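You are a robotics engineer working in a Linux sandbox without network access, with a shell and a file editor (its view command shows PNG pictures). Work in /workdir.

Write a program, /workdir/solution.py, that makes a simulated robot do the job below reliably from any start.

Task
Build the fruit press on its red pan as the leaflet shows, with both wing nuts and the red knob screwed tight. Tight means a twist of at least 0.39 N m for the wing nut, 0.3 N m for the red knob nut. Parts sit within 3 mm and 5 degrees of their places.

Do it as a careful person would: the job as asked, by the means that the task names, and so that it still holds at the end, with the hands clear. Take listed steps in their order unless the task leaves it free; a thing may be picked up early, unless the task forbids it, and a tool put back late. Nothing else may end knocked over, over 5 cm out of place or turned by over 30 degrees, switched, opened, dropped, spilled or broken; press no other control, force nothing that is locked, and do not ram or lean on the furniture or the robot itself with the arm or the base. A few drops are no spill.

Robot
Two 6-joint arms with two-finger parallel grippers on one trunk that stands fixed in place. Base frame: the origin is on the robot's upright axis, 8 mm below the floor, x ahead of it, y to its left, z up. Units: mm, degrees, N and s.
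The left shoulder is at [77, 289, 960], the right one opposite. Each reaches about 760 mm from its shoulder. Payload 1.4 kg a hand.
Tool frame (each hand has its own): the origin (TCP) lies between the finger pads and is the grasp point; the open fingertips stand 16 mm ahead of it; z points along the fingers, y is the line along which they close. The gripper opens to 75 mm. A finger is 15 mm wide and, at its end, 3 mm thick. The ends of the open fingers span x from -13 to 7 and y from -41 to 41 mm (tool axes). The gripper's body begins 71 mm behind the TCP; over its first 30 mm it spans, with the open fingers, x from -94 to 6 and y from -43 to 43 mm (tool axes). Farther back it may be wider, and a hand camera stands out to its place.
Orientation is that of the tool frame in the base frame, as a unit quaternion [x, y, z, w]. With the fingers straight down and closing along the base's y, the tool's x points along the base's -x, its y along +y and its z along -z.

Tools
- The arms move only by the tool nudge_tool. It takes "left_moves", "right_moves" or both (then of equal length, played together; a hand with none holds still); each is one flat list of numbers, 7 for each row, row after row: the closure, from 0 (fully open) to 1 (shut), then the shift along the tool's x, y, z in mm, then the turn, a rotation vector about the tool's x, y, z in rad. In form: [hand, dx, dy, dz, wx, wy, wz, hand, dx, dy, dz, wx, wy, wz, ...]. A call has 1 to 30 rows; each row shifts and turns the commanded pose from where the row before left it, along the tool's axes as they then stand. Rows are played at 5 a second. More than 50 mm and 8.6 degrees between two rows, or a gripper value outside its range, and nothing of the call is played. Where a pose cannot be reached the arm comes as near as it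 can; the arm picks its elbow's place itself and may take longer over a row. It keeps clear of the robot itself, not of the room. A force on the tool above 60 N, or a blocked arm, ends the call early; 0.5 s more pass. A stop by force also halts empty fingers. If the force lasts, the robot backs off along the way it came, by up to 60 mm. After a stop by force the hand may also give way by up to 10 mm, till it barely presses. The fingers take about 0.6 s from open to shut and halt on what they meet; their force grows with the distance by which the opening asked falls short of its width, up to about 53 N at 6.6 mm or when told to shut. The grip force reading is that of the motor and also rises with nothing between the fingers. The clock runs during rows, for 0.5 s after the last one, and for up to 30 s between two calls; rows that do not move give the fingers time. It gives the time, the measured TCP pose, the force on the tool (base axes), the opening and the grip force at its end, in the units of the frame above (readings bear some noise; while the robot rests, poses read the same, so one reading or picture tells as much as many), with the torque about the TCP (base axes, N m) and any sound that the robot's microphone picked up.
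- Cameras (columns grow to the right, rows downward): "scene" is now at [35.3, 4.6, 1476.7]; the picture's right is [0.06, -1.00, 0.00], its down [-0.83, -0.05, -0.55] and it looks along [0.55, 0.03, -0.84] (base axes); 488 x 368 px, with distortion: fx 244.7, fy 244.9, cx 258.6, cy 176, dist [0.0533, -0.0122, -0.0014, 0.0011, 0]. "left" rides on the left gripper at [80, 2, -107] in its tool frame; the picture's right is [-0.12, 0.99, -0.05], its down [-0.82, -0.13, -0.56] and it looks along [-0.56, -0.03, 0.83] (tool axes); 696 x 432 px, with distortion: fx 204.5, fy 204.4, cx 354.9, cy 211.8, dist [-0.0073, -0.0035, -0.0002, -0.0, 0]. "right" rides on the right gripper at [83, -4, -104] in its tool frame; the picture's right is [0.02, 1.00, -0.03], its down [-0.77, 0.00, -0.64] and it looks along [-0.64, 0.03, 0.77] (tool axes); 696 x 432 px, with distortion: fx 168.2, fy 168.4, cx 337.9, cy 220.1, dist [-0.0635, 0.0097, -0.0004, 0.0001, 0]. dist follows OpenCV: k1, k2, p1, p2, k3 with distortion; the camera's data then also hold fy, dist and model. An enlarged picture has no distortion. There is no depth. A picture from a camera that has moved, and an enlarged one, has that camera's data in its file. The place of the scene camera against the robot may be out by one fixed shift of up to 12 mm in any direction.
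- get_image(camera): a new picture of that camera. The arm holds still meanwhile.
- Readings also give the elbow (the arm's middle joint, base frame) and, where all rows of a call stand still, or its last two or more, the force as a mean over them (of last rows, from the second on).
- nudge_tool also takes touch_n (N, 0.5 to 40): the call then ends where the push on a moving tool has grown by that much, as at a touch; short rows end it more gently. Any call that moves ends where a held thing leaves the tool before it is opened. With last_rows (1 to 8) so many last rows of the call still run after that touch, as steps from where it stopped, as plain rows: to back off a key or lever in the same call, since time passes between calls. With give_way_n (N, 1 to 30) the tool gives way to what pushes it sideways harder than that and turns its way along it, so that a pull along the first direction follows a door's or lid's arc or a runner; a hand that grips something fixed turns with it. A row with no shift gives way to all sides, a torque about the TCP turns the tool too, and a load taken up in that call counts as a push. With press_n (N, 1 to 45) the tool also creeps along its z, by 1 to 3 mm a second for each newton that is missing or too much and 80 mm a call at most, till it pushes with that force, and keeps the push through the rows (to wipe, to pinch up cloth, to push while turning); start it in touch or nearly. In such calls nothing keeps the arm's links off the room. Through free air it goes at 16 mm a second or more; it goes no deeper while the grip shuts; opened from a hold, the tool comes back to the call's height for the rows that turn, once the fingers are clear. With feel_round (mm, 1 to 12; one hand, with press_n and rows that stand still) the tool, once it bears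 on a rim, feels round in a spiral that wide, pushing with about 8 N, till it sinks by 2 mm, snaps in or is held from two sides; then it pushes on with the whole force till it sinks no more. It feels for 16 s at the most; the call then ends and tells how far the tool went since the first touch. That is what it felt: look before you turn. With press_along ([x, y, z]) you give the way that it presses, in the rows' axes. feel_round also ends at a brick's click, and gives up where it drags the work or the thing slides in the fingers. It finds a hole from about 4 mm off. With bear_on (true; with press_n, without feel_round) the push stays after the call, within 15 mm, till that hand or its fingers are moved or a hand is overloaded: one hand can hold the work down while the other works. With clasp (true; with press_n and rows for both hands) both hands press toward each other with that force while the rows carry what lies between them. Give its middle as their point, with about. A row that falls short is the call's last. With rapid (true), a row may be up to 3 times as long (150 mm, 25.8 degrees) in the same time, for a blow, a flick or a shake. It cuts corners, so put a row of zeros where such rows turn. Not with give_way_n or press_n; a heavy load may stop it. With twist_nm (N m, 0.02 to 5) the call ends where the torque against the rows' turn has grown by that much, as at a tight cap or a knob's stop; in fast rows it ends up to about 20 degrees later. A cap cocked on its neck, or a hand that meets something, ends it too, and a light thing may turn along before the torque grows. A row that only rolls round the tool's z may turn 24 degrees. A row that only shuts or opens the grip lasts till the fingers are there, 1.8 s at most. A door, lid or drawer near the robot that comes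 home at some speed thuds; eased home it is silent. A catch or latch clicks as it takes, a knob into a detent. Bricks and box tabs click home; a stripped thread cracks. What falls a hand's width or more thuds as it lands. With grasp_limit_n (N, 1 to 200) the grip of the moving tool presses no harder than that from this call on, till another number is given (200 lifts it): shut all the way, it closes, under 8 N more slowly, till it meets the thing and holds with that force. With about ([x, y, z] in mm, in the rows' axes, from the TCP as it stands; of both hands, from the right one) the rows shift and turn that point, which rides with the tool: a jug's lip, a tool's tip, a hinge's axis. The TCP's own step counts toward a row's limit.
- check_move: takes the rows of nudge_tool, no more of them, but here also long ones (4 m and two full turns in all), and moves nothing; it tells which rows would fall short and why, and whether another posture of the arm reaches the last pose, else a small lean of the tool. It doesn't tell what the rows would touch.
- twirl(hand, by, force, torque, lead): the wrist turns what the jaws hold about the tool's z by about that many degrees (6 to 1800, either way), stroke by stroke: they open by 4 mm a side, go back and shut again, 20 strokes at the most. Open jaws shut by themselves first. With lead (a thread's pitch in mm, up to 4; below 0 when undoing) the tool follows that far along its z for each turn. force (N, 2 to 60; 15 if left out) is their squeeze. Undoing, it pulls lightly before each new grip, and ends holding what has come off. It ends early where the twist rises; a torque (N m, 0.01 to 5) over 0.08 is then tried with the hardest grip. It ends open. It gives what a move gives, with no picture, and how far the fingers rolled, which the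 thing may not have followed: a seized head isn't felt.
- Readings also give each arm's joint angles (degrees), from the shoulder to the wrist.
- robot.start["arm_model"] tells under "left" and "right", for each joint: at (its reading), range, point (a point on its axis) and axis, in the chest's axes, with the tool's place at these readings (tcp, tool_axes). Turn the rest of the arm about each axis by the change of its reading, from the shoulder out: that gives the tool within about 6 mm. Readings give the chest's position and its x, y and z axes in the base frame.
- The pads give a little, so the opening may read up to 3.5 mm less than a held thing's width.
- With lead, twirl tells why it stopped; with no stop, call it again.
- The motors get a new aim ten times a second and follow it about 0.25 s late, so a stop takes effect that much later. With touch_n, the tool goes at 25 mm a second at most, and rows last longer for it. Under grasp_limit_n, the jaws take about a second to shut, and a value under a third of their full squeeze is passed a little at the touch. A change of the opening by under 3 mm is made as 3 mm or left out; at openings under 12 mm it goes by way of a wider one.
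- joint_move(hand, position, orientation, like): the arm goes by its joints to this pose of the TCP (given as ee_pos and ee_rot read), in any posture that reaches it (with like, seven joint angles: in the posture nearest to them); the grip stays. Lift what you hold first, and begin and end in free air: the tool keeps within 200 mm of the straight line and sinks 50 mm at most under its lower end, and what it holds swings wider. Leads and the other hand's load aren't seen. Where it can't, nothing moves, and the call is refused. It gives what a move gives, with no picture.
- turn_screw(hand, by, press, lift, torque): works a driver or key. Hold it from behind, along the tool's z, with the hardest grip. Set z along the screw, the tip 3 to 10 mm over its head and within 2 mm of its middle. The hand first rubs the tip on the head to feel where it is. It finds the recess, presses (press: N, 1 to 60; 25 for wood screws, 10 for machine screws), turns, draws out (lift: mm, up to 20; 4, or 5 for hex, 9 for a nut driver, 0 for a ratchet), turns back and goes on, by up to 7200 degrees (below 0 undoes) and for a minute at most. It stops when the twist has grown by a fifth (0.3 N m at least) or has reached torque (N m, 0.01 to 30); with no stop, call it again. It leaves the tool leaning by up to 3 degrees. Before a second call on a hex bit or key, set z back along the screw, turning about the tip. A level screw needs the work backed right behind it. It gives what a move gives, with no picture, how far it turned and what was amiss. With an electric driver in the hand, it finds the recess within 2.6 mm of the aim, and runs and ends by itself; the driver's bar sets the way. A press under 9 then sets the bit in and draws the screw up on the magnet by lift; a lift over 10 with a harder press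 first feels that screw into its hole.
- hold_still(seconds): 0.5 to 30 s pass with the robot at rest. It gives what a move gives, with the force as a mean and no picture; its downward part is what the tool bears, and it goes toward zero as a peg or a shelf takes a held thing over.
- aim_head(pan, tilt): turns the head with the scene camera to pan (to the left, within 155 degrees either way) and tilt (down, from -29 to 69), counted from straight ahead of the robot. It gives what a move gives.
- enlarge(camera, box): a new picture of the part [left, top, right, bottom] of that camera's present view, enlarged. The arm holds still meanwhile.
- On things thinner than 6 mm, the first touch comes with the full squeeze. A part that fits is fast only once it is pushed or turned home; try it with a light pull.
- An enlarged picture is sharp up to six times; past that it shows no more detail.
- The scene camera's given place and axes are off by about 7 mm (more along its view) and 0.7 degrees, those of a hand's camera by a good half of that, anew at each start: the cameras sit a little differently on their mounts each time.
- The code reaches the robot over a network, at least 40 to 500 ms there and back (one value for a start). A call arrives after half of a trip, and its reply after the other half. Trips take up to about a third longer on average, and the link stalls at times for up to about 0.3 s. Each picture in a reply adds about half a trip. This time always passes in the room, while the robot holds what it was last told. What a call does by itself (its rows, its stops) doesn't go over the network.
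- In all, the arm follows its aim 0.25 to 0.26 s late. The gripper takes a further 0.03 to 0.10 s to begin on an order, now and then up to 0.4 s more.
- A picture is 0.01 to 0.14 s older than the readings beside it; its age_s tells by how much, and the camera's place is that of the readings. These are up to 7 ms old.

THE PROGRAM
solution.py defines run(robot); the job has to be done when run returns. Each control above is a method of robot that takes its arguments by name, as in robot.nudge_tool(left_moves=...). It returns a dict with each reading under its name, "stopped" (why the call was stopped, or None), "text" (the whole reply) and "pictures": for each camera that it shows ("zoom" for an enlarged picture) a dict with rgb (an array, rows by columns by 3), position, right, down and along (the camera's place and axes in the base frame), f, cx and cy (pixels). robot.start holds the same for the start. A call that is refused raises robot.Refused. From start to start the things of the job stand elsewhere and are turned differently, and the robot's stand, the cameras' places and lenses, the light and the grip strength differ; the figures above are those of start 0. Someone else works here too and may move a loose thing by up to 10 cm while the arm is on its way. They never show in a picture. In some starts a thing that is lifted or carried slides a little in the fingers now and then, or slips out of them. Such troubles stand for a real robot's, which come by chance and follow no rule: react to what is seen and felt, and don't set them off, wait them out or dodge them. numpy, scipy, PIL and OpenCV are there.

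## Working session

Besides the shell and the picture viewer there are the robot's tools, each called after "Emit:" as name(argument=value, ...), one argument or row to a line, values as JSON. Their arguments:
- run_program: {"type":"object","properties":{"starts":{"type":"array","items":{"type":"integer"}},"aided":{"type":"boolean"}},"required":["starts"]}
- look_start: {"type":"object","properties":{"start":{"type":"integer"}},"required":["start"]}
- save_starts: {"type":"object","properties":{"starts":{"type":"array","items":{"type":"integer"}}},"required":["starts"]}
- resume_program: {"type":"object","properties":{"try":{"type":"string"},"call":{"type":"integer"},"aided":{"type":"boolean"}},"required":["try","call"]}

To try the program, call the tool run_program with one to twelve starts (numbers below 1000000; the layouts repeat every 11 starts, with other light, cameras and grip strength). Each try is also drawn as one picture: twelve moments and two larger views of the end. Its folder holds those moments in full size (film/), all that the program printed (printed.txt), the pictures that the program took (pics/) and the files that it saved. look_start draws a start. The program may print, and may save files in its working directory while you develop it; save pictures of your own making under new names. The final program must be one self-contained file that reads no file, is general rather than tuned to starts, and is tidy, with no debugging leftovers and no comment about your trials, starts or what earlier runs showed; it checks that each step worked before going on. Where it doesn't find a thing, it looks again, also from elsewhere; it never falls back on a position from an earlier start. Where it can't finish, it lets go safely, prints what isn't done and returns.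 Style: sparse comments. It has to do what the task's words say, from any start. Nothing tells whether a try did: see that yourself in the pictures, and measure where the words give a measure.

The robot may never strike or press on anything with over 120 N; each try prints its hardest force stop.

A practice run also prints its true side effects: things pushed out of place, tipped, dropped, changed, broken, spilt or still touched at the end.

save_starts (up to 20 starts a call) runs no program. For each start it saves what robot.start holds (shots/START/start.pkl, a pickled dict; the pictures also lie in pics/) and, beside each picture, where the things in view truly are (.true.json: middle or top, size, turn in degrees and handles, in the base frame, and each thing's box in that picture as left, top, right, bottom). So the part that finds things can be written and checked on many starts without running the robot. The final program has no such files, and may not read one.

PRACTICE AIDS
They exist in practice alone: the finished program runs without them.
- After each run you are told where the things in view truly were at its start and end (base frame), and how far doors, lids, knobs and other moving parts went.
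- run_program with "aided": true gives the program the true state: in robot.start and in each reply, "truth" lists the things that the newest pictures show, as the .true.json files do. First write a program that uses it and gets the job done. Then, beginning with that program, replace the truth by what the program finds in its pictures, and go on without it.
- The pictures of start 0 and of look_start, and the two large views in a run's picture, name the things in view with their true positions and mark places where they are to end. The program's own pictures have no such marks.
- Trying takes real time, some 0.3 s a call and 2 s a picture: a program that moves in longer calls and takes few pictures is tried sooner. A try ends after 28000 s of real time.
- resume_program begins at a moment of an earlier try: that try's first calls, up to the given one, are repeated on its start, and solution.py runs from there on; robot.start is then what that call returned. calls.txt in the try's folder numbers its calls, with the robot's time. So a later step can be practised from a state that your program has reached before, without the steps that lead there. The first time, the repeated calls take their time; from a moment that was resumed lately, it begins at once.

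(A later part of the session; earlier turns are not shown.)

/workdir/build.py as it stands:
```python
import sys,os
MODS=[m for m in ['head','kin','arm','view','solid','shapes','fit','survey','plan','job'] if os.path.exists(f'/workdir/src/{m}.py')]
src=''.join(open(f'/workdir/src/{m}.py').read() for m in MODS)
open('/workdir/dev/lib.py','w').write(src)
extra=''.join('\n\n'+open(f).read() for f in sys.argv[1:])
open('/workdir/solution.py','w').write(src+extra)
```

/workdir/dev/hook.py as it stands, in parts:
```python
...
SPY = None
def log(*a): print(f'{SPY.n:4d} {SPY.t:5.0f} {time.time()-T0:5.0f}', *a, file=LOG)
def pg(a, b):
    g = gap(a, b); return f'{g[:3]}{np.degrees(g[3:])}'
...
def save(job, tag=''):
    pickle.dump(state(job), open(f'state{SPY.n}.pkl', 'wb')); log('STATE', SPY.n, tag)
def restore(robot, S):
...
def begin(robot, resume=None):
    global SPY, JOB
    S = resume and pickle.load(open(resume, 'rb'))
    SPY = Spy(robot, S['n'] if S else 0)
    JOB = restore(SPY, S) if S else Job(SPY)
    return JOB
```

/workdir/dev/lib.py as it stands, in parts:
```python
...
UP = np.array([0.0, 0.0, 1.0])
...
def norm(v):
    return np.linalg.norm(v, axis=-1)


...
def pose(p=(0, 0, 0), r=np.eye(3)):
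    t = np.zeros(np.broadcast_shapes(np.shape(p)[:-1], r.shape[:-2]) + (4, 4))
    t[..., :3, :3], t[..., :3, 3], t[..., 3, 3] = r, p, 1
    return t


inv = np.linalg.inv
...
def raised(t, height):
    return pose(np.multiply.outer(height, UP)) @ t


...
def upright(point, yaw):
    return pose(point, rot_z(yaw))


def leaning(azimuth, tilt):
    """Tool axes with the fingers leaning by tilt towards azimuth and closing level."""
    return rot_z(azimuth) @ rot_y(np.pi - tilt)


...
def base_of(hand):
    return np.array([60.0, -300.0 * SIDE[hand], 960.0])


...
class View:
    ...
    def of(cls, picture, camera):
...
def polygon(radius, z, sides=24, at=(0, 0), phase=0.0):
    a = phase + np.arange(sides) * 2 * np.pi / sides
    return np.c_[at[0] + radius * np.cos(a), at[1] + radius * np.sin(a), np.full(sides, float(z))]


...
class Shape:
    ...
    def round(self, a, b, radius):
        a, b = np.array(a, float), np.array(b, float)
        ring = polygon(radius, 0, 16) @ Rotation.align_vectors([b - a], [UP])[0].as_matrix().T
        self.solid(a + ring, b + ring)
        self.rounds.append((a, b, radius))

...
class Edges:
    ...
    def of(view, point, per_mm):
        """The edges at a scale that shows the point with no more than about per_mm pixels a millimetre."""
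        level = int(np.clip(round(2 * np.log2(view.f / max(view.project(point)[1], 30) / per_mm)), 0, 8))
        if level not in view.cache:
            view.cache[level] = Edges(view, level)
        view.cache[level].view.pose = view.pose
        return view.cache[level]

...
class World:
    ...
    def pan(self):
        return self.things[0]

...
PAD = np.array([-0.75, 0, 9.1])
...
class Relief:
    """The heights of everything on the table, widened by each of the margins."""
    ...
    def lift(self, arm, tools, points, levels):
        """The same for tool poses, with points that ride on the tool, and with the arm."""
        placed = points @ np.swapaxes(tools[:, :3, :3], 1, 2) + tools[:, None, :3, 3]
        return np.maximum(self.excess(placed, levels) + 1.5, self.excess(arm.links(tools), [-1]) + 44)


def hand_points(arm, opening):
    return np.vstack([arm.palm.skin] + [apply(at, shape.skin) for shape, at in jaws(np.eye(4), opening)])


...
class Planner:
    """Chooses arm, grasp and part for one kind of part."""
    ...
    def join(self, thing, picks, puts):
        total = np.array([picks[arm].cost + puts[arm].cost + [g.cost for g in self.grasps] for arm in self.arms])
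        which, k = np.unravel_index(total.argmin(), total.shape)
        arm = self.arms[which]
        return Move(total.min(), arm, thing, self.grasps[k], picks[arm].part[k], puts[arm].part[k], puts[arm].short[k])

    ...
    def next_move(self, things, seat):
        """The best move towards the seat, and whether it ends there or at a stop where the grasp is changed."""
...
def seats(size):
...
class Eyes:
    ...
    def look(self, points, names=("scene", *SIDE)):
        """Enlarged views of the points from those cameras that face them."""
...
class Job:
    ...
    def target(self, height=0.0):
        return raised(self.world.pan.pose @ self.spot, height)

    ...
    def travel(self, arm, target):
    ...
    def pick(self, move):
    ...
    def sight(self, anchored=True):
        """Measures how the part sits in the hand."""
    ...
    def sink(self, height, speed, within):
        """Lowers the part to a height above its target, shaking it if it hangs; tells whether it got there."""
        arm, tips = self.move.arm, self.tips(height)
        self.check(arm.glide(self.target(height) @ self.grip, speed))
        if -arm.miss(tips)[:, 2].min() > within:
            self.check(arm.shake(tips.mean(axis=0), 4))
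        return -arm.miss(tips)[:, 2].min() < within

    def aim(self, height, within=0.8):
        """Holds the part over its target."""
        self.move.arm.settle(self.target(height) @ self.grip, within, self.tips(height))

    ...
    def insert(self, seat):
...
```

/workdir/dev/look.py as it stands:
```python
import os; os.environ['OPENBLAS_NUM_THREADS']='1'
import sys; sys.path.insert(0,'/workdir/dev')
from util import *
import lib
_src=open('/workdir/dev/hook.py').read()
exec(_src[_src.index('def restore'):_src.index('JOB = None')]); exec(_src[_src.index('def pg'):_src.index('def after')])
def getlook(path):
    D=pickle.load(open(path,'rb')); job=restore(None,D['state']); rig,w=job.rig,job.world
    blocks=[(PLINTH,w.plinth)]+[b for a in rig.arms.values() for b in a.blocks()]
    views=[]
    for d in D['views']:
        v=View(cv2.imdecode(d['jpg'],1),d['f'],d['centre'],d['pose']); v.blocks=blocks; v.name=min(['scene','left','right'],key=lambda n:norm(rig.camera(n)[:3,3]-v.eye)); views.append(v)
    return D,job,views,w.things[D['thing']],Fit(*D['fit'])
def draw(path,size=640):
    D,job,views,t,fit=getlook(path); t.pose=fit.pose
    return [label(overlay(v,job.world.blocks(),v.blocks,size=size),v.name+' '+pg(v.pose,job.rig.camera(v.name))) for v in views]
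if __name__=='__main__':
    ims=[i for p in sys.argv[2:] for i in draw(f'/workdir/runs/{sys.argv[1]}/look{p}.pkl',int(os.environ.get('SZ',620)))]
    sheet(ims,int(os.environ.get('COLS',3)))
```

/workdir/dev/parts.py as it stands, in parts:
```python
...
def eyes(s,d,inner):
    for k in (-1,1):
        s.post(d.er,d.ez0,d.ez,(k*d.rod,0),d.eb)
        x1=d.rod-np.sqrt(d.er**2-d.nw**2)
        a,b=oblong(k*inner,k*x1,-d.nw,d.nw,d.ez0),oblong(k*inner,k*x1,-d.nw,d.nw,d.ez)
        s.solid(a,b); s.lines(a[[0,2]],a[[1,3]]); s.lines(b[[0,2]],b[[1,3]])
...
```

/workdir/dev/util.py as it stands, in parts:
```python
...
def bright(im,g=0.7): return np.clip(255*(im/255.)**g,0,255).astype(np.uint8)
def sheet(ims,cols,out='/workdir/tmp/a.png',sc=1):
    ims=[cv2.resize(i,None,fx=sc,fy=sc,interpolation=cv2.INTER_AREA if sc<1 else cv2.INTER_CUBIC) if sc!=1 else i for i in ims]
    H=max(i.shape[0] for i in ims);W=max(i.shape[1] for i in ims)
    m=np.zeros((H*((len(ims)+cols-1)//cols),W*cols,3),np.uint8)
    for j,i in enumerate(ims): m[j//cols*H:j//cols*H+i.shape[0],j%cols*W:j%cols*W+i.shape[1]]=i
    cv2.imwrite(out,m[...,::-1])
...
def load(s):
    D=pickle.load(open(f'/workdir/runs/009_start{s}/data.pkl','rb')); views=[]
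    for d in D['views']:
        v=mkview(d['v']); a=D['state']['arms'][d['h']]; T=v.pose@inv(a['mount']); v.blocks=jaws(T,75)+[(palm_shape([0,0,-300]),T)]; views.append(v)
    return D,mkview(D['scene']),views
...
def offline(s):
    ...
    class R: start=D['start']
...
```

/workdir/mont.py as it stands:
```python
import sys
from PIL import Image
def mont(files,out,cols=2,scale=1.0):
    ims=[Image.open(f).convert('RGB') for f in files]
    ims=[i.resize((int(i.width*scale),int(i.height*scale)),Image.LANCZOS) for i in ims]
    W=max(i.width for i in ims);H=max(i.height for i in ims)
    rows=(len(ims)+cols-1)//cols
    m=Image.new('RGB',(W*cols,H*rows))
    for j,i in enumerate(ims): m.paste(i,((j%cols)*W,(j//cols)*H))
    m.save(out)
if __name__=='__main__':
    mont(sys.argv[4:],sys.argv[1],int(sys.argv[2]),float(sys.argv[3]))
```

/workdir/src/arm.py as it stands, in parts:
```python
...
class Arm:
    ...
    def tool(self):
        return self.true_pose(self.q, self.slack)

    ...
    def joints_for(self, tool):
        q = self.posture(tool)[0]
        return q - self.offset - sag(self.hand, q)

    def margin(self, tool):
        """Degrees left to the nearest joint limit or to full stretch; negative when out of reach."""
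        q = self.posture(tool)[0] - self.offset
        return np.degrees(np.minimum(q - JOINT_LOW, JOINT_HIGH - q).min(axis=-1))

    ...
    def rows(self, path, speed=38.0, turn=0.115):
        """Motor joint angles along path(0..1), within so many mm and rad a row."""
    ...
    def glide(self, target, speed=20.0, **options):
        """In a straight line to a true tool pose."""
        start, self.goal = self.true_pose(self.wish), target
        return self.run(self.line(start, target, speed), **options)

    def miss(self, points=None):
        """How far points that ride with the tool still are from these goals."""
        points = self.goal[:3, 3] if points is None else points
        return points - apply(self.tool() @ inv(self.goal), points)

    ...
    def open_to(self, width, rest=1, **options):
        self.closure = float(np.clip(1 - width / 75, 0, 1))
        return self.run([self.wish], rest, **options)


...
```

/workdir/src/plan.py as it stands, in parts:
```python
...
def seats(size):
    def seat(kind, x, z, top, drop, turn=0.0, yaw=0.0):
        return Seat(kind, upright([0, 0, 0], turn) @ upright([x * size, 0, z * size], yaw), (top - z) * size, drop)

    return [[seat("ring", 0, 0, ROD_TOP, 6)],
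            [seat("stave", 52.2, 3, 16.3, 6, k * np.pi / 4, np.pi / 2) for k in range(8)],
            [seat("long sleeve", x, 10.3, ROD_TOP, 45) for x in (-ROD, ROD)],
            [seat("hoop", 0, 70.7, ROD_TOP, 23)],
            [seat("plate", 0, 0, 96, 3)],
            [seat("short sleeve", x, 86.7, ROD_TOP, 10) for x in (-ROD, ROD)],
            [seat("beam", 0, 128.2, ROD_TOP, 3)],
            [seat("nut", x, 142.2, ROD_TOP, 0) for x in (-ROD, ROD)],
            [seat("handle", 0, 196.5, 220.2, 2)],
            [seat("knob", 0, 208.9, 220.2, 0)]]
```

```bash
cd /workdir; for s in 0 1 2 4; do echo "== $s"; grep -E "SEATED|SHAKEN|PRESS|!!|STAGE" runs/016_start$s/log.txt | cut -c1-5,17-120 | sed 's/  */ /g' | tr '\n' ';' ; echo; done; tail -22 runs/016_start0/log.txt | head -6;  grep -B14 Traceback runs/016_start2/log.txt
```

```text
== 0
 69 PRESS MOVED [573.4 81. 761.4] 85.4; 75 SHAKEN; 82 SHAKEN; 86 PRESS MOVED [569.9 80.9 761.4] 83.5; 92 SHAKEN; 101 PRESS MOVED [571.8 80.9 761.4] 82.9; 101 SEATED ring q0.65 s2.2 [0. 0.5 0.6][ 0.4 -0.1 0.3]; 117 SHAKEN; 123 SEATED stave q0.79 s2.0 [-0.1 -0.1 0.9][ 0.1 -0.2 -0.3]; 145 SEATED stave q0.82 s1.9 [0.4 0.7 0.9][ 0.2 -0.2 0.4]; 145 MOVE stave [ 564.6 -179.2 749.4] right STAGE cost 0.7 tilt 23 w 31.6 short 0.0; 188 SEATED stave q0.82 s2.5 [0.5 0.7 0.9][ 0.2 -0.1 -0.1]; 212 SEATED stave q0.81 s1.7 [ 0.4 -0.1 1. ][ 0.1 -0.1 0.2]; 234 SEATED stave q0.65 s1.8 [ 0.4 0.4 11. ][ 0.3 -0.2 -0. ]; 256 SEATED stave q0.84 s1.7 [0.1 0.1 1.3][ 0.1 -0.1 -0.2]; 256 MOVE stave [ 718.4 -131.5 745.3] right STAGE cost 2.1 tilt 60 w 31.6 short 0.0; 295 SEATED stave q0.62 s1.8 [ 0.4 -0.4 1. ][-0.1 -0.4 0.2]; 295 MOVE stave [ 763.2 -175.5 744.6] right STAGE cost 7.7 tilt 68 w 11.0 short 0.0; 338 SEATED stave q0.84 s2.2 [-0.5 0. 1.2][ 0. -0.1 -0.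 ]; 363 SEATED long sleeve q0.64 s1.8 [-0.5 -0.6 0.9][-0.4 -0.2 -0. ]; 363 MOVE long sleeve [ 513.2 -255.4 750. ] right STAGE cost 0.0 tilt 0 w 17.5 short 0.0; 404 SEATED long sleeve q0.65 s1.8 [-0.5 0.7 1. ][ 0.4 -0. 0. ]; 427 SEATED hoop q0.67 s1.7 [0.1 0.8 1.7][-0. -0.2 0.6]; 451 SEATED plate q0.75 s1.0 [-1.6 -0.2 1. ][-0.3 -0. -0. ]; 461 !! nudge_tool stopped in row 5 (right hand): the held thing left the tool; the commanded pose is now ;
== 1
 93 SEATED ring q0.62 s1.7 [ 0.1 -0.3 -0.8][0.2 0.1 0. ]; 116 SEATED stave q0.55 s1.7 [ 0.7 -0.4 9.9][-0.1 -0.2 0.1]; 135 SEATED stave q0.74 s2.0 [ 0. -0.5 -0. ][-0.1 -0.2 -0. ]; 158 SEATED stave q0.75 s2.2 [ 0.8 -0.7 0. ][-0.2 0. 0.1]; 177 SEATED stave q0.83 s1.8 [-0.7 -0.3 -0.1][-0.1 0.3 0.3]; 198 SEATED stave q0.60 s1.1 [0.9 3.3 4.4][ 0.4 -0.2 -0.1]; 219 SEATED stave q0.78 s1.4 [ 0.1 -0.1 -0.1][ 0. -0.2 0.2]; 245 SEATED stave q0.79 s2.2 [-0.5 0. -0. ][ 0.1 -0.1 -0.2]; 269 SEATED stave q0.75 s2.2 [ 0.7 -0.1 -0.1][ 0. -0.2 0. ]; 291 SEATED long sleeve q0.68 s1.5 [-0.3 -0. -0. ][-0.3 0.1 0. ]; 314 SEATED long sleeve q0.72 s1.6 [-0. -0.4 1.5][ 0. -0.1 -0.3]; 339 SEATED hoop q0.69 s1.6 [ 0.3 -0.3 0.4][-0.2 -0.2 -0.1]; 363 SEATED plate q0.69 s1.4 [ 0.1 -0.3 -0.1][-0.4 -0.1 -0. ]; 387 SEATED short sleeve q0.64 s2.2 [ 0.8 -0.8 1.5][-0.5 -0.5 -0. ]; 407 SEATED short sleeve q0.69 s2.5 [0.4 0.5 1.2][ 1. -1.1 0. ]; 431 SEATED beam q0.63 s2.6 [-0.6 0.2 2.4][ 0.2 -0.1 -0.1];
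== 2
 74 PRESS MOVED [499.4 -99.7 747.4] 101.7; 79 SHAKEN; 83 PRESS MOVED [496.5 -99.8 747.4] 103.4; 97 SEATED ring q0.60 s1.9 [-0.6 -1.6 -0. ][ 0.3 -0.3 0.1]; 118 SEATED stave q0.76 s2.5 [-0. -1.3 1. ][-0.2 -0.4 0.2]; 140 SEATED stave q0.74 s2.2 [ 0. -1.3 1.3][-0.4 -0. 0.3]; 160 SEATED stave q0.66 s1.8 [-0.5 -0.8 10.6][-0.4 -0.3 0.1]; 179 SEATED stave q0.54 s1.8 [-0. -2.3 10. ][-0.2 -0.1 -0.1]; 202 SEATED stave q0.66 s1.2 [-0.5 -1. 1.5][ 0.3 -0.2 0.1]; 224 SEATED stave q0.78 s2.4 [ 0.2 -1.7 0.9][-0. -0.1 0.1]; 243 SEATED stave q0.80 s1.8 [-0.2 -1.6 0.9][-0.1 0. -0.3]; 267 SEATED stave q0.78 s1.9 [-0.3 -0.7 0.9][-0.1 -0.1 -0.2]; 290 SEATED long sleeve q0.66 s1.2 [-0.3 -0.8 -0.3][-0.6 -0.1 -0. ]; 315 PRESS MOVED [495.1 -99.5 747.4] 102.8; 315 SEATED long sleeve q0.68 s1.7 [-1.1 -0.1 1.4][-0.1 -0.4 -0. ]; 328 PRESS MOVED [496.7 -99. 747.4] 103.5; 340 SEATED hoop q0.69 s1.4 [-1.6 -1. 1.5][-0.3 -0.1 -0.1]; 366 SEATED plate q0.72 s1.2 [ 0.2 -2.5 1.1][-0.4 -0.1 0. ]; 383 SHAKEN;
== 4
 94 SEATED ring q0.61 s1.7 [ 0.3 -0.2 -0.7][-0.1 -0. -0. ]; 117 SEATED stave q0.59 s1.7 [ 0.2 0.3 10.3][-0. -0.3 0.1]; 138 SEATED stave q0.80 s1.8 [-0. -0.3 0.1][-0.1 0.2 0.1]; 160 SEATED stave q0.72 s1.7 [0.2 0.1 0.2][ 0.1 -0. -0.2]; 181 SEATED stave q0.73 s2.2 [-0.7 -0.3 0.1][ 0. 0.1 -0.2]; 201 SEATED stave q0.74 s2.2 [-0.4 0. 0.1][ 0. -0.2 -0.1]; 223 SEATED stave q0.79 s1.8 [-0.1 -0.4 0.2][-0.2 -0.2 0.1]; 251 SEATED stave q0.73 s1.9 [-0.6 -0.7 0.2][-0.4 0.2 0.2]; 251 MOVE stave [ 615.3 -356.4 741.6] right STAGE cost 0.9 tilt 30 w 32.1 short 0.0; 290 SEATED stave q0.77 s1.2 [ 0.1 -1.2 -0. ][-0.2 0. 0.3]; 313 SEATED long sleeve q0.65 s1.8 [-0. -0.5 0.2][-0.1 0.3 0.4]; 340 SEATED long sleeve q0.71 s1.4 [-0.1 0.3 0.6][ 0.5 -0.5 0. ]; 363 SEATED hoop q0.65 s1.6 [-0. 0.6 0.8][-0. -0.3 0.2]; 381 SHAKEN;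 389 SEATED plate q0.74 s1.0 [ 1.4 -0. 0. ][-0.3 -0.2 -0. ]; 412 SEATED short sleeve q0.72 s1.8 [0.5 0.1 1. ][ 0.2 -0.1 0.1]; 433 SEATED short sleeve q0.70 s1.8 [-0. -0.5 1.7][-0.2 -0.2 0. ]; 454 SEATED beam q0.61 s2.4 [-0.1 -0.2 2.4][ 0.3 -0.1 0.3];
 451   774   974 MOVE short sleeve [ 468.9 -321.7  749.4] right direct cost 3.1 tilt 45 w 17.5 short 0.0
 457   788   983     standing q0.80 s1.4 [-0.5  0.3  0. ][ 0.  -0.1 -3.3]
 460   793   988     gripped 16.2 [-0.2  1.  -1.3] [0.7 0.2 0.3]
 461   795   989   !! nudge_tool stopped in row 5 (right hand): the held thing left the tool; the commanded pose is now the measured one ['stopped in row 5 (right hand): the held thing left the tool; the commanded pose is now the measured one']
 461   795   989 Traceback (most recent call last):
  File "solution.py", line 1927, in run
 360   638   818     sink 28.1 [-1.9  0.8 -2.8] [ 0.3  0.1 -0.7] 19.6
 361   640   820     sink -1.5 [-2.4  0.1 -3.6] [1.5 0.5 2.4] 19.6
 366   643   826     anchor q0.42 s2.4 [-0.4 -0.3  0. ][ 0.  0. -0.]
 366   643   826   SEATED plate q0.72 s1.2 [ 0.2 -2.5  1.1][-0.4 -0.1  0. ]
 366   643   826 STATE 366 
 366   643   827 MOVE short sleeve [ 454.5 -514.1  734.7] right direct cost 1.3 tilt 38 w 17.7 short 0.0
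 370   652   832     standing q0.68 s2.0 [ 0.5 -0.7  0.3][ 0.1 -0.1 -0.1]
 373   658   837     gripped 16.6 [-1.3  0.5 -0.8] [ 0.  -0.7  0.8]
 377   662   845     anchor q0.49 s0.4 [-0.7  0.  -0. ][-0.  0.  0.]
 377   662   845     in_hand q0.49 s1.6 [ 2.3 -0.2 -1.1][ 0.5  6.  -0.5]
 380   670   852     aimed [0.1 0.6 1.3] [ 0.5  0.2 -0.6]
 381   672   855     sink 68.2 [-0.1  0.5 -1.3] [-0.5  0.5  0.4] 16.6
 383   678   871     SHAKEN
 383   678   871     sink 33.4 [ -0.5  -0.2 -12.9] [-0.6  0.4  5.6] 16.6
 383   678   871 Traceback (most recent call last):
```

View /workdir/runs/016_start4/film.png

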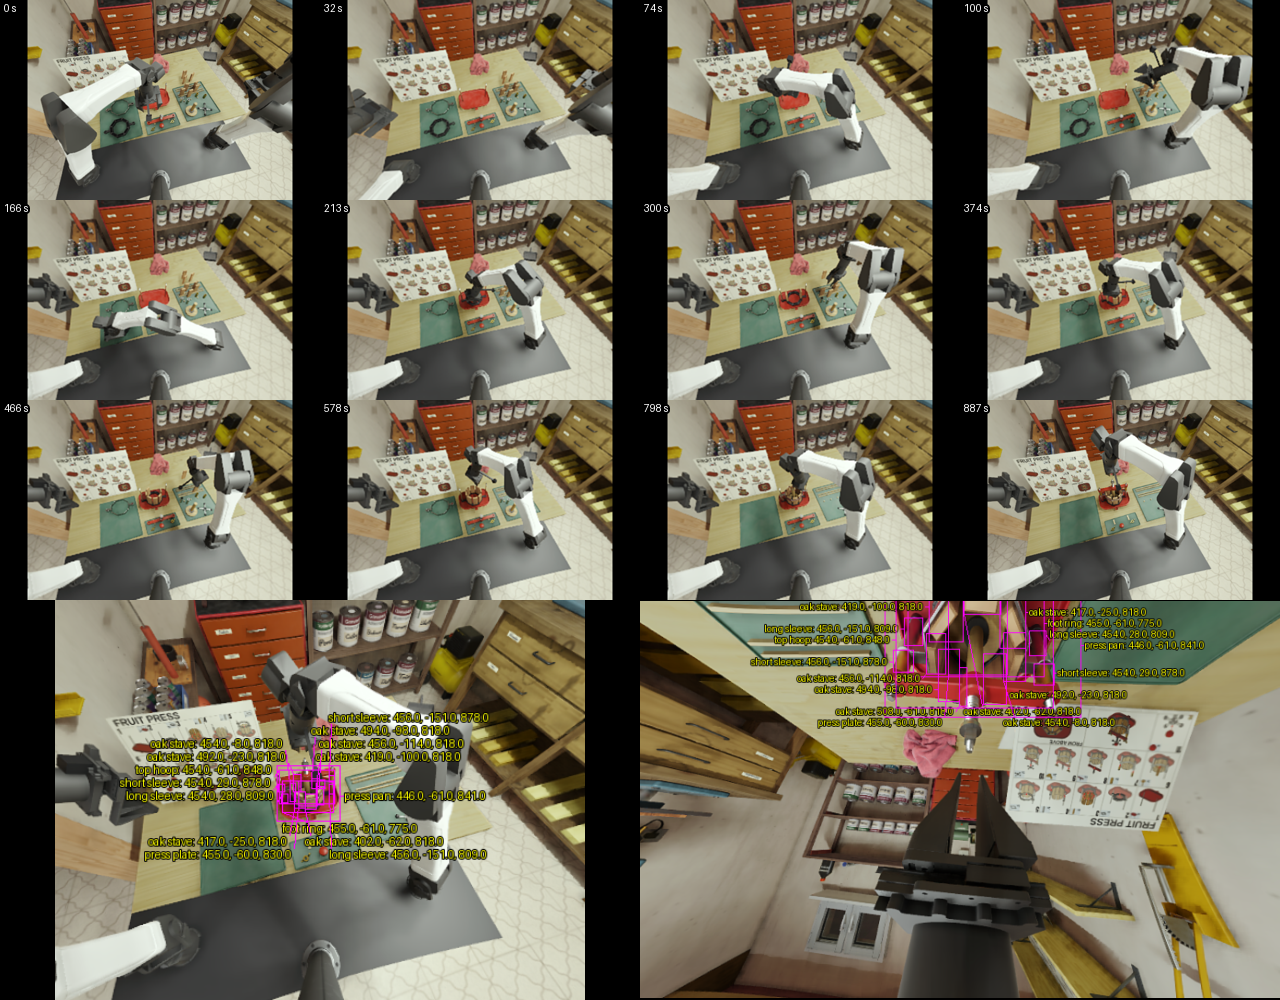

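```bash
cd /workdir && cat > tmp/t10.py <<'EOF'
def snap(job,tag,p,r=35):
    vs=job.eyes.look(p+np.vstack([polygon(r,-r,4),polygon(r,r,4)]))
    for i,v in enumerate(vs): cv2.imwrite(f'{tag}_{i}.jpg',v.rgb[...,::-1])
def run(robot):
    job=begin(robot,'/workdir/runs/016_start4/state454.pkl'); w=job.world; robot=SPY
    try:
        seat=min(seats(w.size)[7],key=lambda s:(w.pan.pose@s.place)[1,3])
        P=Planner(job.rig,w,'nut'); P.grasps=[g for g in P.grasps if g.tool[2,2]<-.999 and g.width<25 and abs(g.tool[0,1])<.01]
        m,direct=P.next_move(w.of('nut'),seat); arm=m.arm
        job.pick(m)
        yaws=np.radians(np.arange(0,360,5)); mg=arm.margin(job.target(25)@upright([0,0,0],yaws)@job.grip); log(mg.round())
        ok=mg>5; k=[i for i in range(72) if ok[i] and not ok[(i+1)%72]][0]; job.spot=job.spot@upright([0,0,0],yaws[k])
        job.travel(arm,job.target(seat.entry+14)@job.grip); job.sight(); job.aim(seat.entry+6); job.sight(); job.aim(seat.entry+6); save(job)
        top=job.target(seat.entry)[:3,3]
        snap(job,'a',top)
        job.sink(seat.entry-6,3,30)
        def turn(a):
            g=arm.goal; ax=pose(top); f=lambda s: ax@upright([0,0,0],np.radians(a)*s)@inv(ax)@g
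            arm.goal=f(1); arm.run(arm.rows(lambda s: arm.joints_for(f(s)),turn=.14)); log('turn',a,pg(arm.goal,arm.tool()),arm.force,arm.torque*100,arm.width)
        for i in range(5): turn(-40)
        save(job); snap(job,'b',top)
        arm.open_to(30,3); snap(job,'c',top)
        for j in range(4):
            turn(180); arm.open_to(0,3); turn(-90); turn(-90); arm.open_to(30,3) if 0 else None
            break
    except Exception as e:
        log(traceback.format_exc()); print(repr(e))
EOF
python3 - <<'EOF'
s=open('/workdir/tmp/t10.py').read()
a=s.index('        arm.open_to(30,3); snap'); b=s.index('    except')
s=s[:a]+'''        arm.glide(raised(arm.goal,-arm.miss()[2])); arm.open_to(55,3); snap(job,'c',top)
        for j in range(6):
            turn(180); arm.glide(raised(arm.goal,-.75)); arm.open_to(0,3); log('closed',arm.width); turn(-90); turn(-90); arm.open_to(55,3)
            if j%2: snap(job,'d%d'%j,top)
        save(job)
'''+s[b:]
open('/workdir/tmp/t10.py','w').write(s)
EOF
python3 build.py dev/hook.py tmp/t10.py; python3 dev/look.py 016_start2 377_hand 160_seat
```

```text
(no output)
```

View /workdir/tmp/a.png

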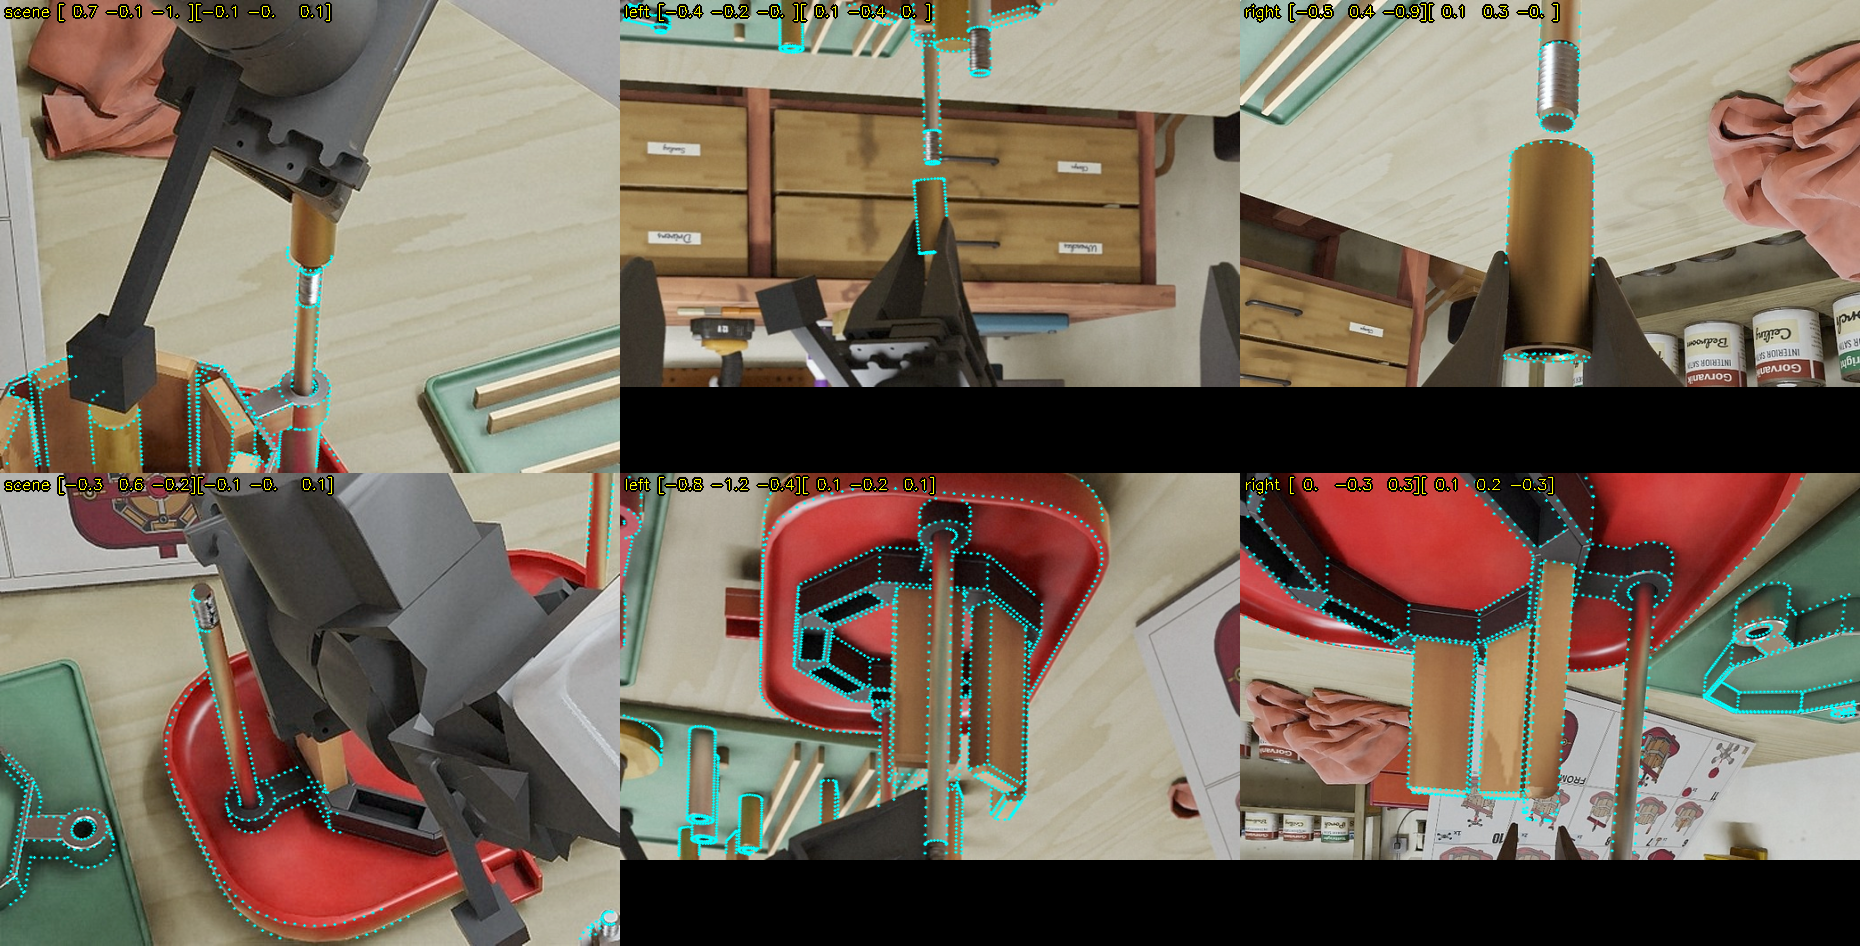

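Emit:
resume_program(
  try="016_start4",
  call=454,
  aided=true,
)

```text
start 4: the program ran to its end; ended at 887 s after 0 calls; force stops 0; side effects: none; picture: runs/017_start4/film.png
truly, at the start (base frame, mm): press pan middle [446.0, -61.0, 841.0], turned -89.0 degrees; foot ring middle [283.0, 207.0, 763.0], turned 96.0 degrees; oak stave middle [444.0, -282.0, 802.0], turned 95.0 degrees; oak stave middle [422.0, -335.0, 802.0], turned 99.0 degrees; oak stave middle [454.0, -396.0, 802.0], turned 95.0 degrees; oak stave middle [578.0, -409.0, 797.0], turned -60.0 degrees; oak stave middle [487.0, -403.0, 802.0], turned 117.0 degrees; oak stave middle [482.0, -326.0, 802.0], turned 80.0 degrees; oak stave middle [567.0, -345.0, 797.0], turned -55.0 degrees; oak stave middle [619.0, -358.0, 797.0], turned -83.0 degrees; long sleeve middle [388.0, -261.0, 785.0], turned 15.0 degrees; short sleeve middle [412.0, -396.0, 776.0], turned 53.0 degrees; long sleeve middle [366.0, -304.0, 785.0], turned 15.0 degrees; short sleeve middle [388.0, -450.0, 776.0], turned -96.0 degrees; top hoop middle [439.0, 200.0, 763.0], turned 94.0 degrees; press plate middle [294.0, -309.0, 817.0], turned 65.0 degrees
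truly, at the end (base frame, mm): press pan middle [446.0, -61.0, 841.0], turned -89.0 degrees; foot ring middle [455.0, -61.0, 775.0], turned 91.0 degrees; oak stave middle [402.0, -62.0, 818.0], turned 91.0 degrees; oak stave middle [419.0, -100.0, 818.0], turned -44.0 degrees; oak stave middle [508.0, -61.0, 818.0], turned -89.0 degrees; oak stave middle [417.0, -25.0, 818.0], turned 46.0 degrees; oak stave middle [492.0, -23.0, 818.0], turned 136.0 degrees; oak stave middle [456.0, -114.0, 818.0], turned -179.0 degrees; oak stave middle [454.0, -8.0, 818.0], turned 1.0 degrees; oak stave middle [494.0, -98.0, 818.0], turned 46.0 degrees; long sleeve middle [454.0, 28.0, 809.0], turned 46.0 degrees; short sleeve middle [456.0, -151.0, 878.0], turned 154.0 degrees; long sleeve middle [456.0, -151.0, 809.0], turned 19.0 degrees; short sleeve middle [454.0, 29.0, 878.0], turned -78.0 degrees; top hoop middle [454.0, -61.0, 848.0], turned 91.0 degrees; press plate middle [455.0, -60.0, 830.0], turned 55.0 degrees
Trouble('no arm can bring a nut to its place')
```

```bash
cd /workdir && cat > tmp/a.py <<'EOF'
import sys,glob; sys.path.insert(0,'/workdir/dev')
from look import *
def longest(ok):
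    if ok.all(): return 360
    o=np.r_[ok,ok]; best=c=0
    for x in o: c=c+1 if x else 0; best=max(best,c)
    return max(best-1,0)*5
for s in range(11):
    rig,w=offline(s); S=seats(w.size)
    def put(gs):
        for g in gs:
            for seat,t in zip(g,w.of(g[0].kind)): t.pose=w.pan.pose@seat.place; t.seat=seat
    put(S[:7]); R=Relief(w); out=[]
    for seat,low,op in (S[7][0],3,50),(S[7][1],3,50),(S[9][0],7,42):
        if seat.kind=='knob': put(S[7:9]); R=Relief(w)
        p=(w.pan.pose@seat.place)[:3,3]; best=None
        for arm in rig.arms.values():
            row=[]
            for tilt in np.radians([0,8,15,23,30,38,45,60,75]):
                ax=leaning(np.radians(np.arange(0,360,5)),tilt); T=pose(p+UP*(low+6.4*(np.cos(tilt)+np.sin(tilt)))-ax@PAD,ax)
                ok=(arm.margin(T)>1)&(arm.margin(raised(T,seat.entry+3))>1)&(R.lift(arm,T,hand_points(arm,op),[2])[0]<0.5)
                row.append(longest(ok))
            if best is None or max(row)>max(best[1]): best=(arm.hand[0]+str(int(norm((p-base_of(arm.hand))[:2]))),row)
        out.append(best[0]+' '+' '.join(map(str,best[1])))
    print(s,' | '.join(out))
EOF
python3 tmp/a.py
```

```text
0 r580 0 0 0 0 0 65 90 120 130 | l537 0 0 0 0 75 105 105 110 115 | l555 0 0 0 0 0 45 80 115 125
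1 r324 150 155 220 210 200 190 145 130 35 | r412 75 210 210 190 180 170 85 75 65 | r359 0 130 150 155 155 150 150 145 135
2 r473 0 0 115 140 145 150 110 110 110 | l521 0 0 0 85 120 135 140 145 145 | r482 0 0 0 70 105 120 130 140 140
3 r637 0 0 0 0 0 0 0 85 105 | l465 5 0 145 155 155 155 155 145 140 | l519 0 0 0 0 45 95 115 135 135
4 r420 60 205 200 180 175 170 140 135 130 | l473 0 0 65 125 135 145 145 140 140 | r459 0 0 0 100 120 130 135 140 140
5 r460 0 0 120 145 150 150 110 105 105 | r483 0 0 45 120 135 145 110 95 95 | r463 0 0 0 75 105 125 135 135 135
6 r410 105 165 215 195 185 175 165 115 110 | r455 20 130 160 165 165 160 155 90 85 | r423 0 0 90 130 140 140 140 140 140
7 r609 0 0 0 0 0 0 55 105 115 | l477 0 0 100 135 145 150 135 135 135 | l522 0 0 0 0 40 90 110 130 140
8 r626 0 0 0 0 0 0 35 95 115 | l517 0 0 0 40 100 120 130 125 125 | l549 0 0 0 0 0 35 80 115 130
9 l495 0 0 65 125 135 145 75 75 75 | l430 45 155 185 175 175 165 130 125 120 | l455 0 0 0 105 125 135 140 145 140
10 r601 0 0 0 0 0 0 60 100 120 | l513 0 0 0 90 120 135 110 110 110 | l527 0 0 0 0 35 90 110 130 135
```

```bash
cd /workdir && sed -i 's/if g.tool\[2,2\]<-.999 and/if abs(g.tool[2,0]+np.sin(np.radians(15)))<.01 and/' tmp/t10.py && sed -i 's/ok=mg>5;/ok=mg>1;/; s/for i in range(5): turn(-40)/for i in range(4): turn(-45)/' tmp/t10.py && python3 build.py dev/hook.py tmp/t10.py
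```

```text
(no output)
```

Emit:
resume_program(
  try="016_start4",
  call=454,
  aided=true,
)

```text
start 4: the program ran to its end; ended at 887 s after 0 calls; force stops 0; side effects: none; picture: runs/018_start4/film.png
truly, at the start (base frame, mm): press pan middle [446.0, -61.0, 841.0], turned -89.0 degrees; foot ring middle [283.0, 207.0, 763.0], turned 96.0 degrees; oak stave middle [444.0, -282.0, 802.0], turned 95.0 degrees; oak stave middle [422.0, -335.0, 802.0], turned 99.0 degrees; oak stave middle [454.0, -396.0, 802.0], turned 95.0 degrees; oak stave middle [578.0, -409.0, 797.0], turned -60.0 degrees; oak stave middle [487.0, -403.0, 802.0], turned 117.0 degrees; oak stave middle [482.0, -326.0, 802.0], turned 80.0 degrees; oak stave middle [567.0, -345.0, 797.0], turned -55.0 degrees; oak stave middle [619.0, -358.0, 797.0], turned -83.0 degrees; long sleeve middle [388.0, -261.0, 785.0], turned 15.0 degrees; short sleeve middle [412.0, -396.0, 776.0], turned 53.0 degrees; long sleeve middle [366.0, -304.0, 785.0], turned 15.0 degrees; short sleeve middle [388.0, -450.0, 776.0], turned -96.0 degrees; top hoop middle [439.0, 200.0, 763.0], turned 94.0 degrees; press plate middle [294.0, -309.0, 817.0], turned 65.0 degrees
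truly, at the end (base frame, mm): press pan middle [446.0, -61.0, 841.0], turned -89.0 degrees; foot ring middle [455.0, -61.0, 775.0], turned 91.0 degrees; oak stave middle [402.0, -62.0, 818.0], turned 91.0 degrees; oak stave middle [419.0, -100.0, 818.0], turned -44.0 degrees; oak stave middle [508.0, -61.0, 818.0], turned -89.0 degrees; oak stave middle [417.0, -25.0, 818.0], turned 46.0 degrees; oak stave middle [492.0, -23.0, 818.0], turned 136.0 degrees; oak stave middle [456.0, -114.0, 818.0], turned -179.0 degrees; oak stave middle [454.0, -8.0, 818.0], turned 1.0 degrees; oak stave middle [494.0, -98.0, 818.0], turned 46.0 degrees; long sleeve middle [454.0, 28.0, 809.0], turned 46.0 degrees; short sleeve middle [456.0, -151.0, 878.0], turned 154.0 degrees; long sleeve middle [456.0, -151.0, 809.0], turned 19.0 degrees; short sleeve middle [454.0, 29.0, 878.0], turned -78.0 degrees; top hoop middle [454.0, -61.0, 848.0], turned 91.0 degrees; press plate middle [455.0, -60.0, 830.0], turned 55.0 degrees
Trouble('no arm can bring a nut to its place')
```

```bash
cd /workdir && sed -i 's/x, 10.3, ROD_TOP, 45/x, 10.5, ROD_TOP, 45/; s/0, 70.7, ROD_TOP/0, 71.3, ROD_TOP/; s/x, 86.7, ROD_TOP/x, 87.8, ROD_TOP/; s/0, 128.2, ROD_TOP/0, 130.2, ROD_TOP/; s/x, 142.2, ROD_TOP, 0/x, 144.2, ROD_TOP, 2/; s/0, 196.5, 220.2, 2/0, 198.5, 222.2, 2/; s/0, 208.9, 220.2, 0/0, 210.9, 222.2, 2/' src/plan.py && python3 build.py dev/hook.py tmp/t10.py && cat > tmp/a.py <<'EOF'
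import sys,glob; sys.path.insert(0,'/workdir/dev')
from look import *
job=restore(None,pickle.load(open('runs/016_start4/state454.pkl','rb'))); w=job.world
seat=min(seats(w.size)[7],key=lambda s:(w.pan.pose@s.place)[1,3])
P=Planner(job.rig,w,'nut'); P.grasps=[g for g in P.grasps if abs(g.tool[2,0]+np.sin(np.radians(15)))<.01 and g.width<25 and abs(g.tool[0,1])<.01]
print(len(P.grasps),w.size); m,direct=P.next_move(w.of('nut'),seat); print(m.cost,direct,m.arm.hand)
EOF
python3 tmp/a.py
```

```text
1 1.014576668992475
2.5250534601435377 True right
```

Emit:
resume_program(
  try="016_start4",
  call=454,
  aided=true,
)

```text
start 4: the program ran to its end; ended at 1069 s after 86 calls; force stops 0; side effects: none; picture: runs/019_start4/film.png
truly, at the start (base frame, mm): press pan middle [446.0, -61.0, 841.0], turned -89.0 degrees; foot ring middle [283.0, 207.0, 763.0], turned 96.0 degrees; oak stave middle [444.0, -282.0, 802.0], turned 95.0 degrees; oak stave middle [422.0, -335.0, 802.0], turned 99.0 degrees; oak stave middle [454.0, -396.0, 802.0], turned 95.0 degrees; oak stave middle [578.0, -409.0, 797.0], turned -60.0 degrees; oak stave middle [487.0, -403.0, 802.0], turned 117.0 degrees; oak stave middle [482.0, -326.0, 802.0], turned 80.0 degrees; oak stave middle [567.0, -345.0, 797.0], turned -55.0 degrees; oak stave middle [619.0, -358.0, 797.0], turned -83.0 degrees; long sleeve middle [388.0, -261.0, 785.0], turned 15.0 degrees; short sleeve middle [412.0, -396.0, 776.0], turned 53.0 degrees; long sleeve middle [366.0, -304.0, 785.0], turned 15.0 degrees; short sleeve middle [388.0, -450.0, 776.0], turned -96.0 degrees; top hoop middle [439.0, 200.0, 763.0], turned 94.0 degrees; press plate middle [294.0, -309.0, 817.0], turned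 65.0 degrees
truly, at the end (base frame, mm): press pan middle [447.0, -62.0, 841.0], turned -88.0 degrees; foot ring middle [456.0, -62.0, 775.0], turned 92.0 degrees; oak stave middle [403.0, -64.0, 818.0], turned 91.0 degrees; oak stave middle [420.0, -101.0, 818.0], turned -43.0 degrees; oak stave middle [417.0, -26.0, 818.0], turned 46.0 degrees; oak stave middle [493.0, -24.0, 818.0], turned 137.0 degrees; oak stave middle [458.0, -115.0, 818.0], turned -179.0 degrees; oak stave middle [455.0, -9.0, 818.0], turned 2.0 degrees; oak stave middle [496.0, -98.0, 818.0], turned 46.0 degrees; long sleeve middle [454.0, 27.0, 809.0], turned 46.0 degrees; short sleeve middle [458.0, -151.0, 878.0], turned 155.0 degrees; long sleeve middle [458.0, -152.0, 809.0], turned 20.0 degrees; short sleeve middle [454.0, 28.0, 878.0], turned -77.0 degrees; top hoop middle [455.0, -62.0, 848.0], turned 92.0 degrees; press plate middle [456.0, -61.0, 830.0], turned 55.0 degrees; screw beam middle [456.0, -62.0, 944.0], turned 92.0 degrees
```

```bash
cd /workdir && cut -c1-12,17-150 runs/019_start4/log.txt; cd runs/019_start4; python3 ../../mont.py ../../tmp/a.png 6 0.46 a_1.jpg b_1.jpg c_1.jpg d1_1.jpg d3_1.jpg d5_1.jpg a_2.jpg b_2.jpg c_2.jpg d1_2.jpg d3_2.jpg d5_2.jpg
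```

```text
 454     0   MOVE nut [ 242.  -152.1  745.6] right direct cost 2.5 tilt 15 w 19.1 short 0.0
 458   894       standing q0.61 s1.0 [ 2.1 -1.5  1. ][-0.2  0.3  0.1]
 464   907       gripped 18.1 [-0.3  0.  -1.8] [0.1 0.5 0.1]
 464   907   [ 10.   9.   7.   5.   4.   2.   0.  -1.  -3.  -4.  -6. -10. -15. -20. -25. -30. -35. -40. -44. -49. -54. -59. -66. -62. -57. -52. -4
   9.  10.   13.  15.  16.  17.  18.  19.  20.  21.  22.  22.  22.  23.  23.  23.  22.  22.  22.  21.  20.  19.  18.  17.  16.  15.  13.  12.]
 468   911       anchor q0.52 s1.4 [ 0.4 -0.8 -0. ][ 0.  -0.  -0.3]
 468   911       in_hand q0.56 s2.3 [-1.9 -1.   2.3][ 0.4  0.1 -0.3]
 472   922       aimed [-0.4  0.4 -1.2] [0.8 1.4 0.3]
 475   922       anchor q0.56 s1.4 [ 0.4 -0.6 -0. ][ 0.  -0.  -0.3]
 475   922       in_hand q0.59 s2.3 [ 0.6  0.1 -0.3][-0.1 -0.1 -0.2]
 479   932       aimed [-0.4 -0.5 -0.9] [ 0.  -0.3 -0.7]
 479   932   STATE 479 
 483   936       sink 14.1 [ 0.2 -0.4  1.6] [ 0.3  0.8 -0.3] 17.8
 484   939   turn -45 [-0.2  0.2  1.2][-0.1 -0.   0.3] [-0.1  0.4 -0.5] [2. 1. 0.] 17.8
 485   941   turn -45 [-0.3 -0.1  0.7][0.3 0.2 0.1] [ 0.7  0.4 -1.1] [0. 0. 0.] 17.8
 486   944   turn -45 [-0.   0.4  0.4][ 0.2 -0.1  0.1] [-1.3 -0.9 -1.1] [5. 0. 4.] 17.8
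 487   946   turn -45 [0.3 0.6 0.8][ 0.3 -0.1 -0.1] [-0.4 -0.8 -0.2] [ 4. -1.  0.] 17.8
 487   946   STATE 487 
 496   958   turn 180 [-0.3  0.4 -0.4][0.2 0.2 0.1] [-1.1  0.4 -0.5] [3. 1. 1.] 54.8
 498   962   closed 18.1
 499   965   turn -90 [0.5 1.5 2.6][-0.  -0.6  0.2] [ 3.5 -0.7  1.4] [ 7. 30.  5.] 18.1
 500   969   turn -90 [ 0.7 -0.3  3.4][-0.5 -0.5 -0. ] [-0.3 -0.9 -0.7] [ 5. 11.  3.] 17.8
 502   977   turn 180 [-0.4  0.8  0.4][ 0.1 -0.  -0.1] [0.6 0.3 1. ] [-3.  1.  0.] 54.8
 504   980   closed 17.8
 505   984   turn -90 [-0.5  1.   1.4][ 0.  -0.1 -0.2] [ 1.9 -0.7 -0.5] [2. 8. 4.] 17.8
 506   988   turn -90 [0.4 0.2 2.1][-0.3 -0.2 -0.3] [-1.6 -1.2 -1. ] [13.  1.  2.] 17.8
 511   997   turn 180 [-0.8  0.6 -0.6][-0.2  0.2 -0.2] [1.6 0.  0.2] [ 4.  2. -3.] 54.8
 513  1000   closed 17.8
 514  1004   turn -90 [-0.5  1.2  1.7][ 0.1 -0.2  0. ] [ 0.7 -0.6 -1.2] [8. 2. 5.] 17.8
 515  1008   turn -90 [-0.2  0.   2.4][-0.5 -0.2 -0.2] [-0.7 -0.5 -1.9] [4. 0. 6.] 17.8
 517  1016   turn 180 [-0.9  0.7 -0.1][-0.1  0.  -0. ] [-0.5  0.5 -0.8] [ 2. -5.  0.] 54.8
 519  1019   closed 17.8
 520  1023   turn -90 [-1.5  1.2  2.8][-0.1  0.1  0.1] [ 2.2 -0.7  0.1] [ 4. 10.  3.] 17.8
 521  1026   turn -90 [-0.5  0.6  3.4][-0.3 -0.1 -0.3] [ 2.1  0.7 -1.1] [-6. 49.  6.] 17.8
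 526  1036   turn 180 [-0.4  0.3 -0.6][-0.2  0.1 -0.4] [0.7 0.  0.1] [ 0.  1. -2.] 54.8
 528  1039   closed 18.1
 529  1043   turn -90 [-2.6  0.9  2.2][-0.2  0.3 -0.2] [2.2 0.8 0.2] [2. 1. 5.] 18.1
 530  1047   turn -90 [-1.2  1.8  2.7][ 0.   0.2 -0.1] [ 0.2 -1.9 -2.4] [ 3. -5.  5.] 18.1
 532  1055   turn 180 [-0.4  0.   0.2][-0.4  0.  -0.1] [ 0.4  0.1 -0.1] [ 1.  0. -2.] 55.1
 534  1058   closed 18.1
 535  1062   turn -90 [-3.1  0.8  3.6][-0.3  0.3 -0.4] [1.  0.3 0.2] [-19.  11.   2.] 18.1
 536  1066   turn -90 [-1.4  2.5  4.3][-0.2 -0.1  0.3] [-3.2 -1.5 -2.1] [ 27. -49.   4.] 18.1
 540  1068   STATE 540 
```

View /workdir/tmp/a.png

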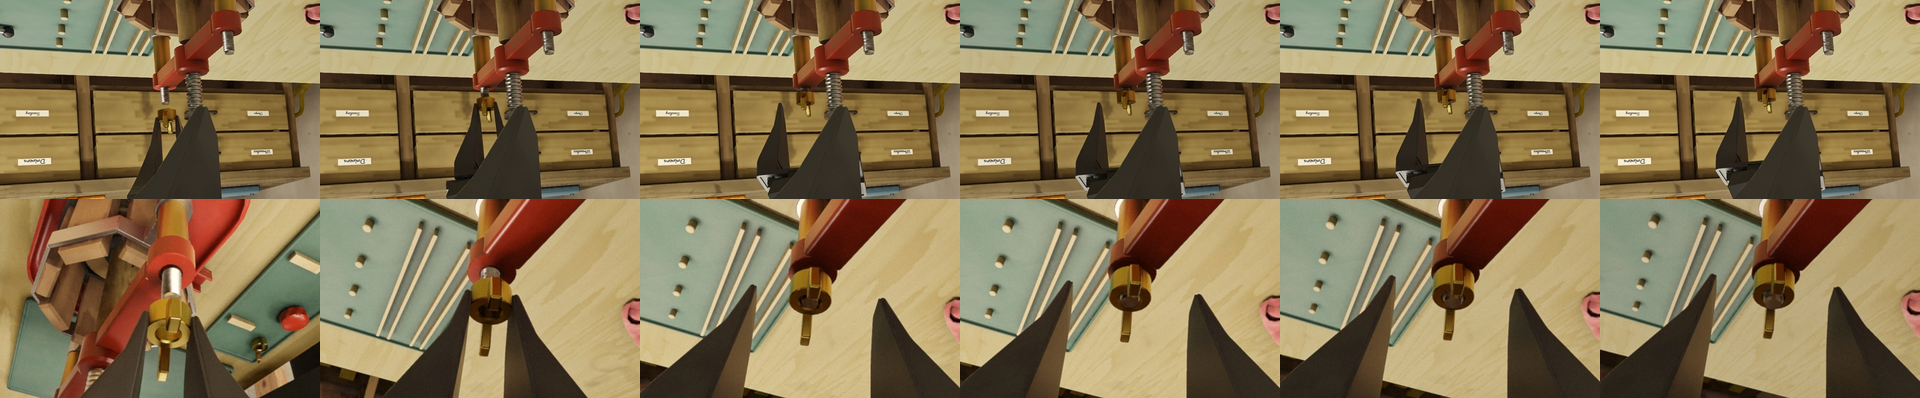

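```bash
cd /workdir && cat > tmp/a.py <<'EOF'
import sys,glob; sys.path.insert(0,'/workdir/dev')
from look import *
ims=[]
for n in 'a b c d1 d3 d5'.split():
    im=cv2.imread(f'runs/019_start4/{n}_1.jpg')[...,::-1][150:300,320:400][::-1,::-1]; ims.append(bright(im))
sheet(ims,6,sc=4)
EOF
python3 tmp/a.py
```

```text
(no output)
```

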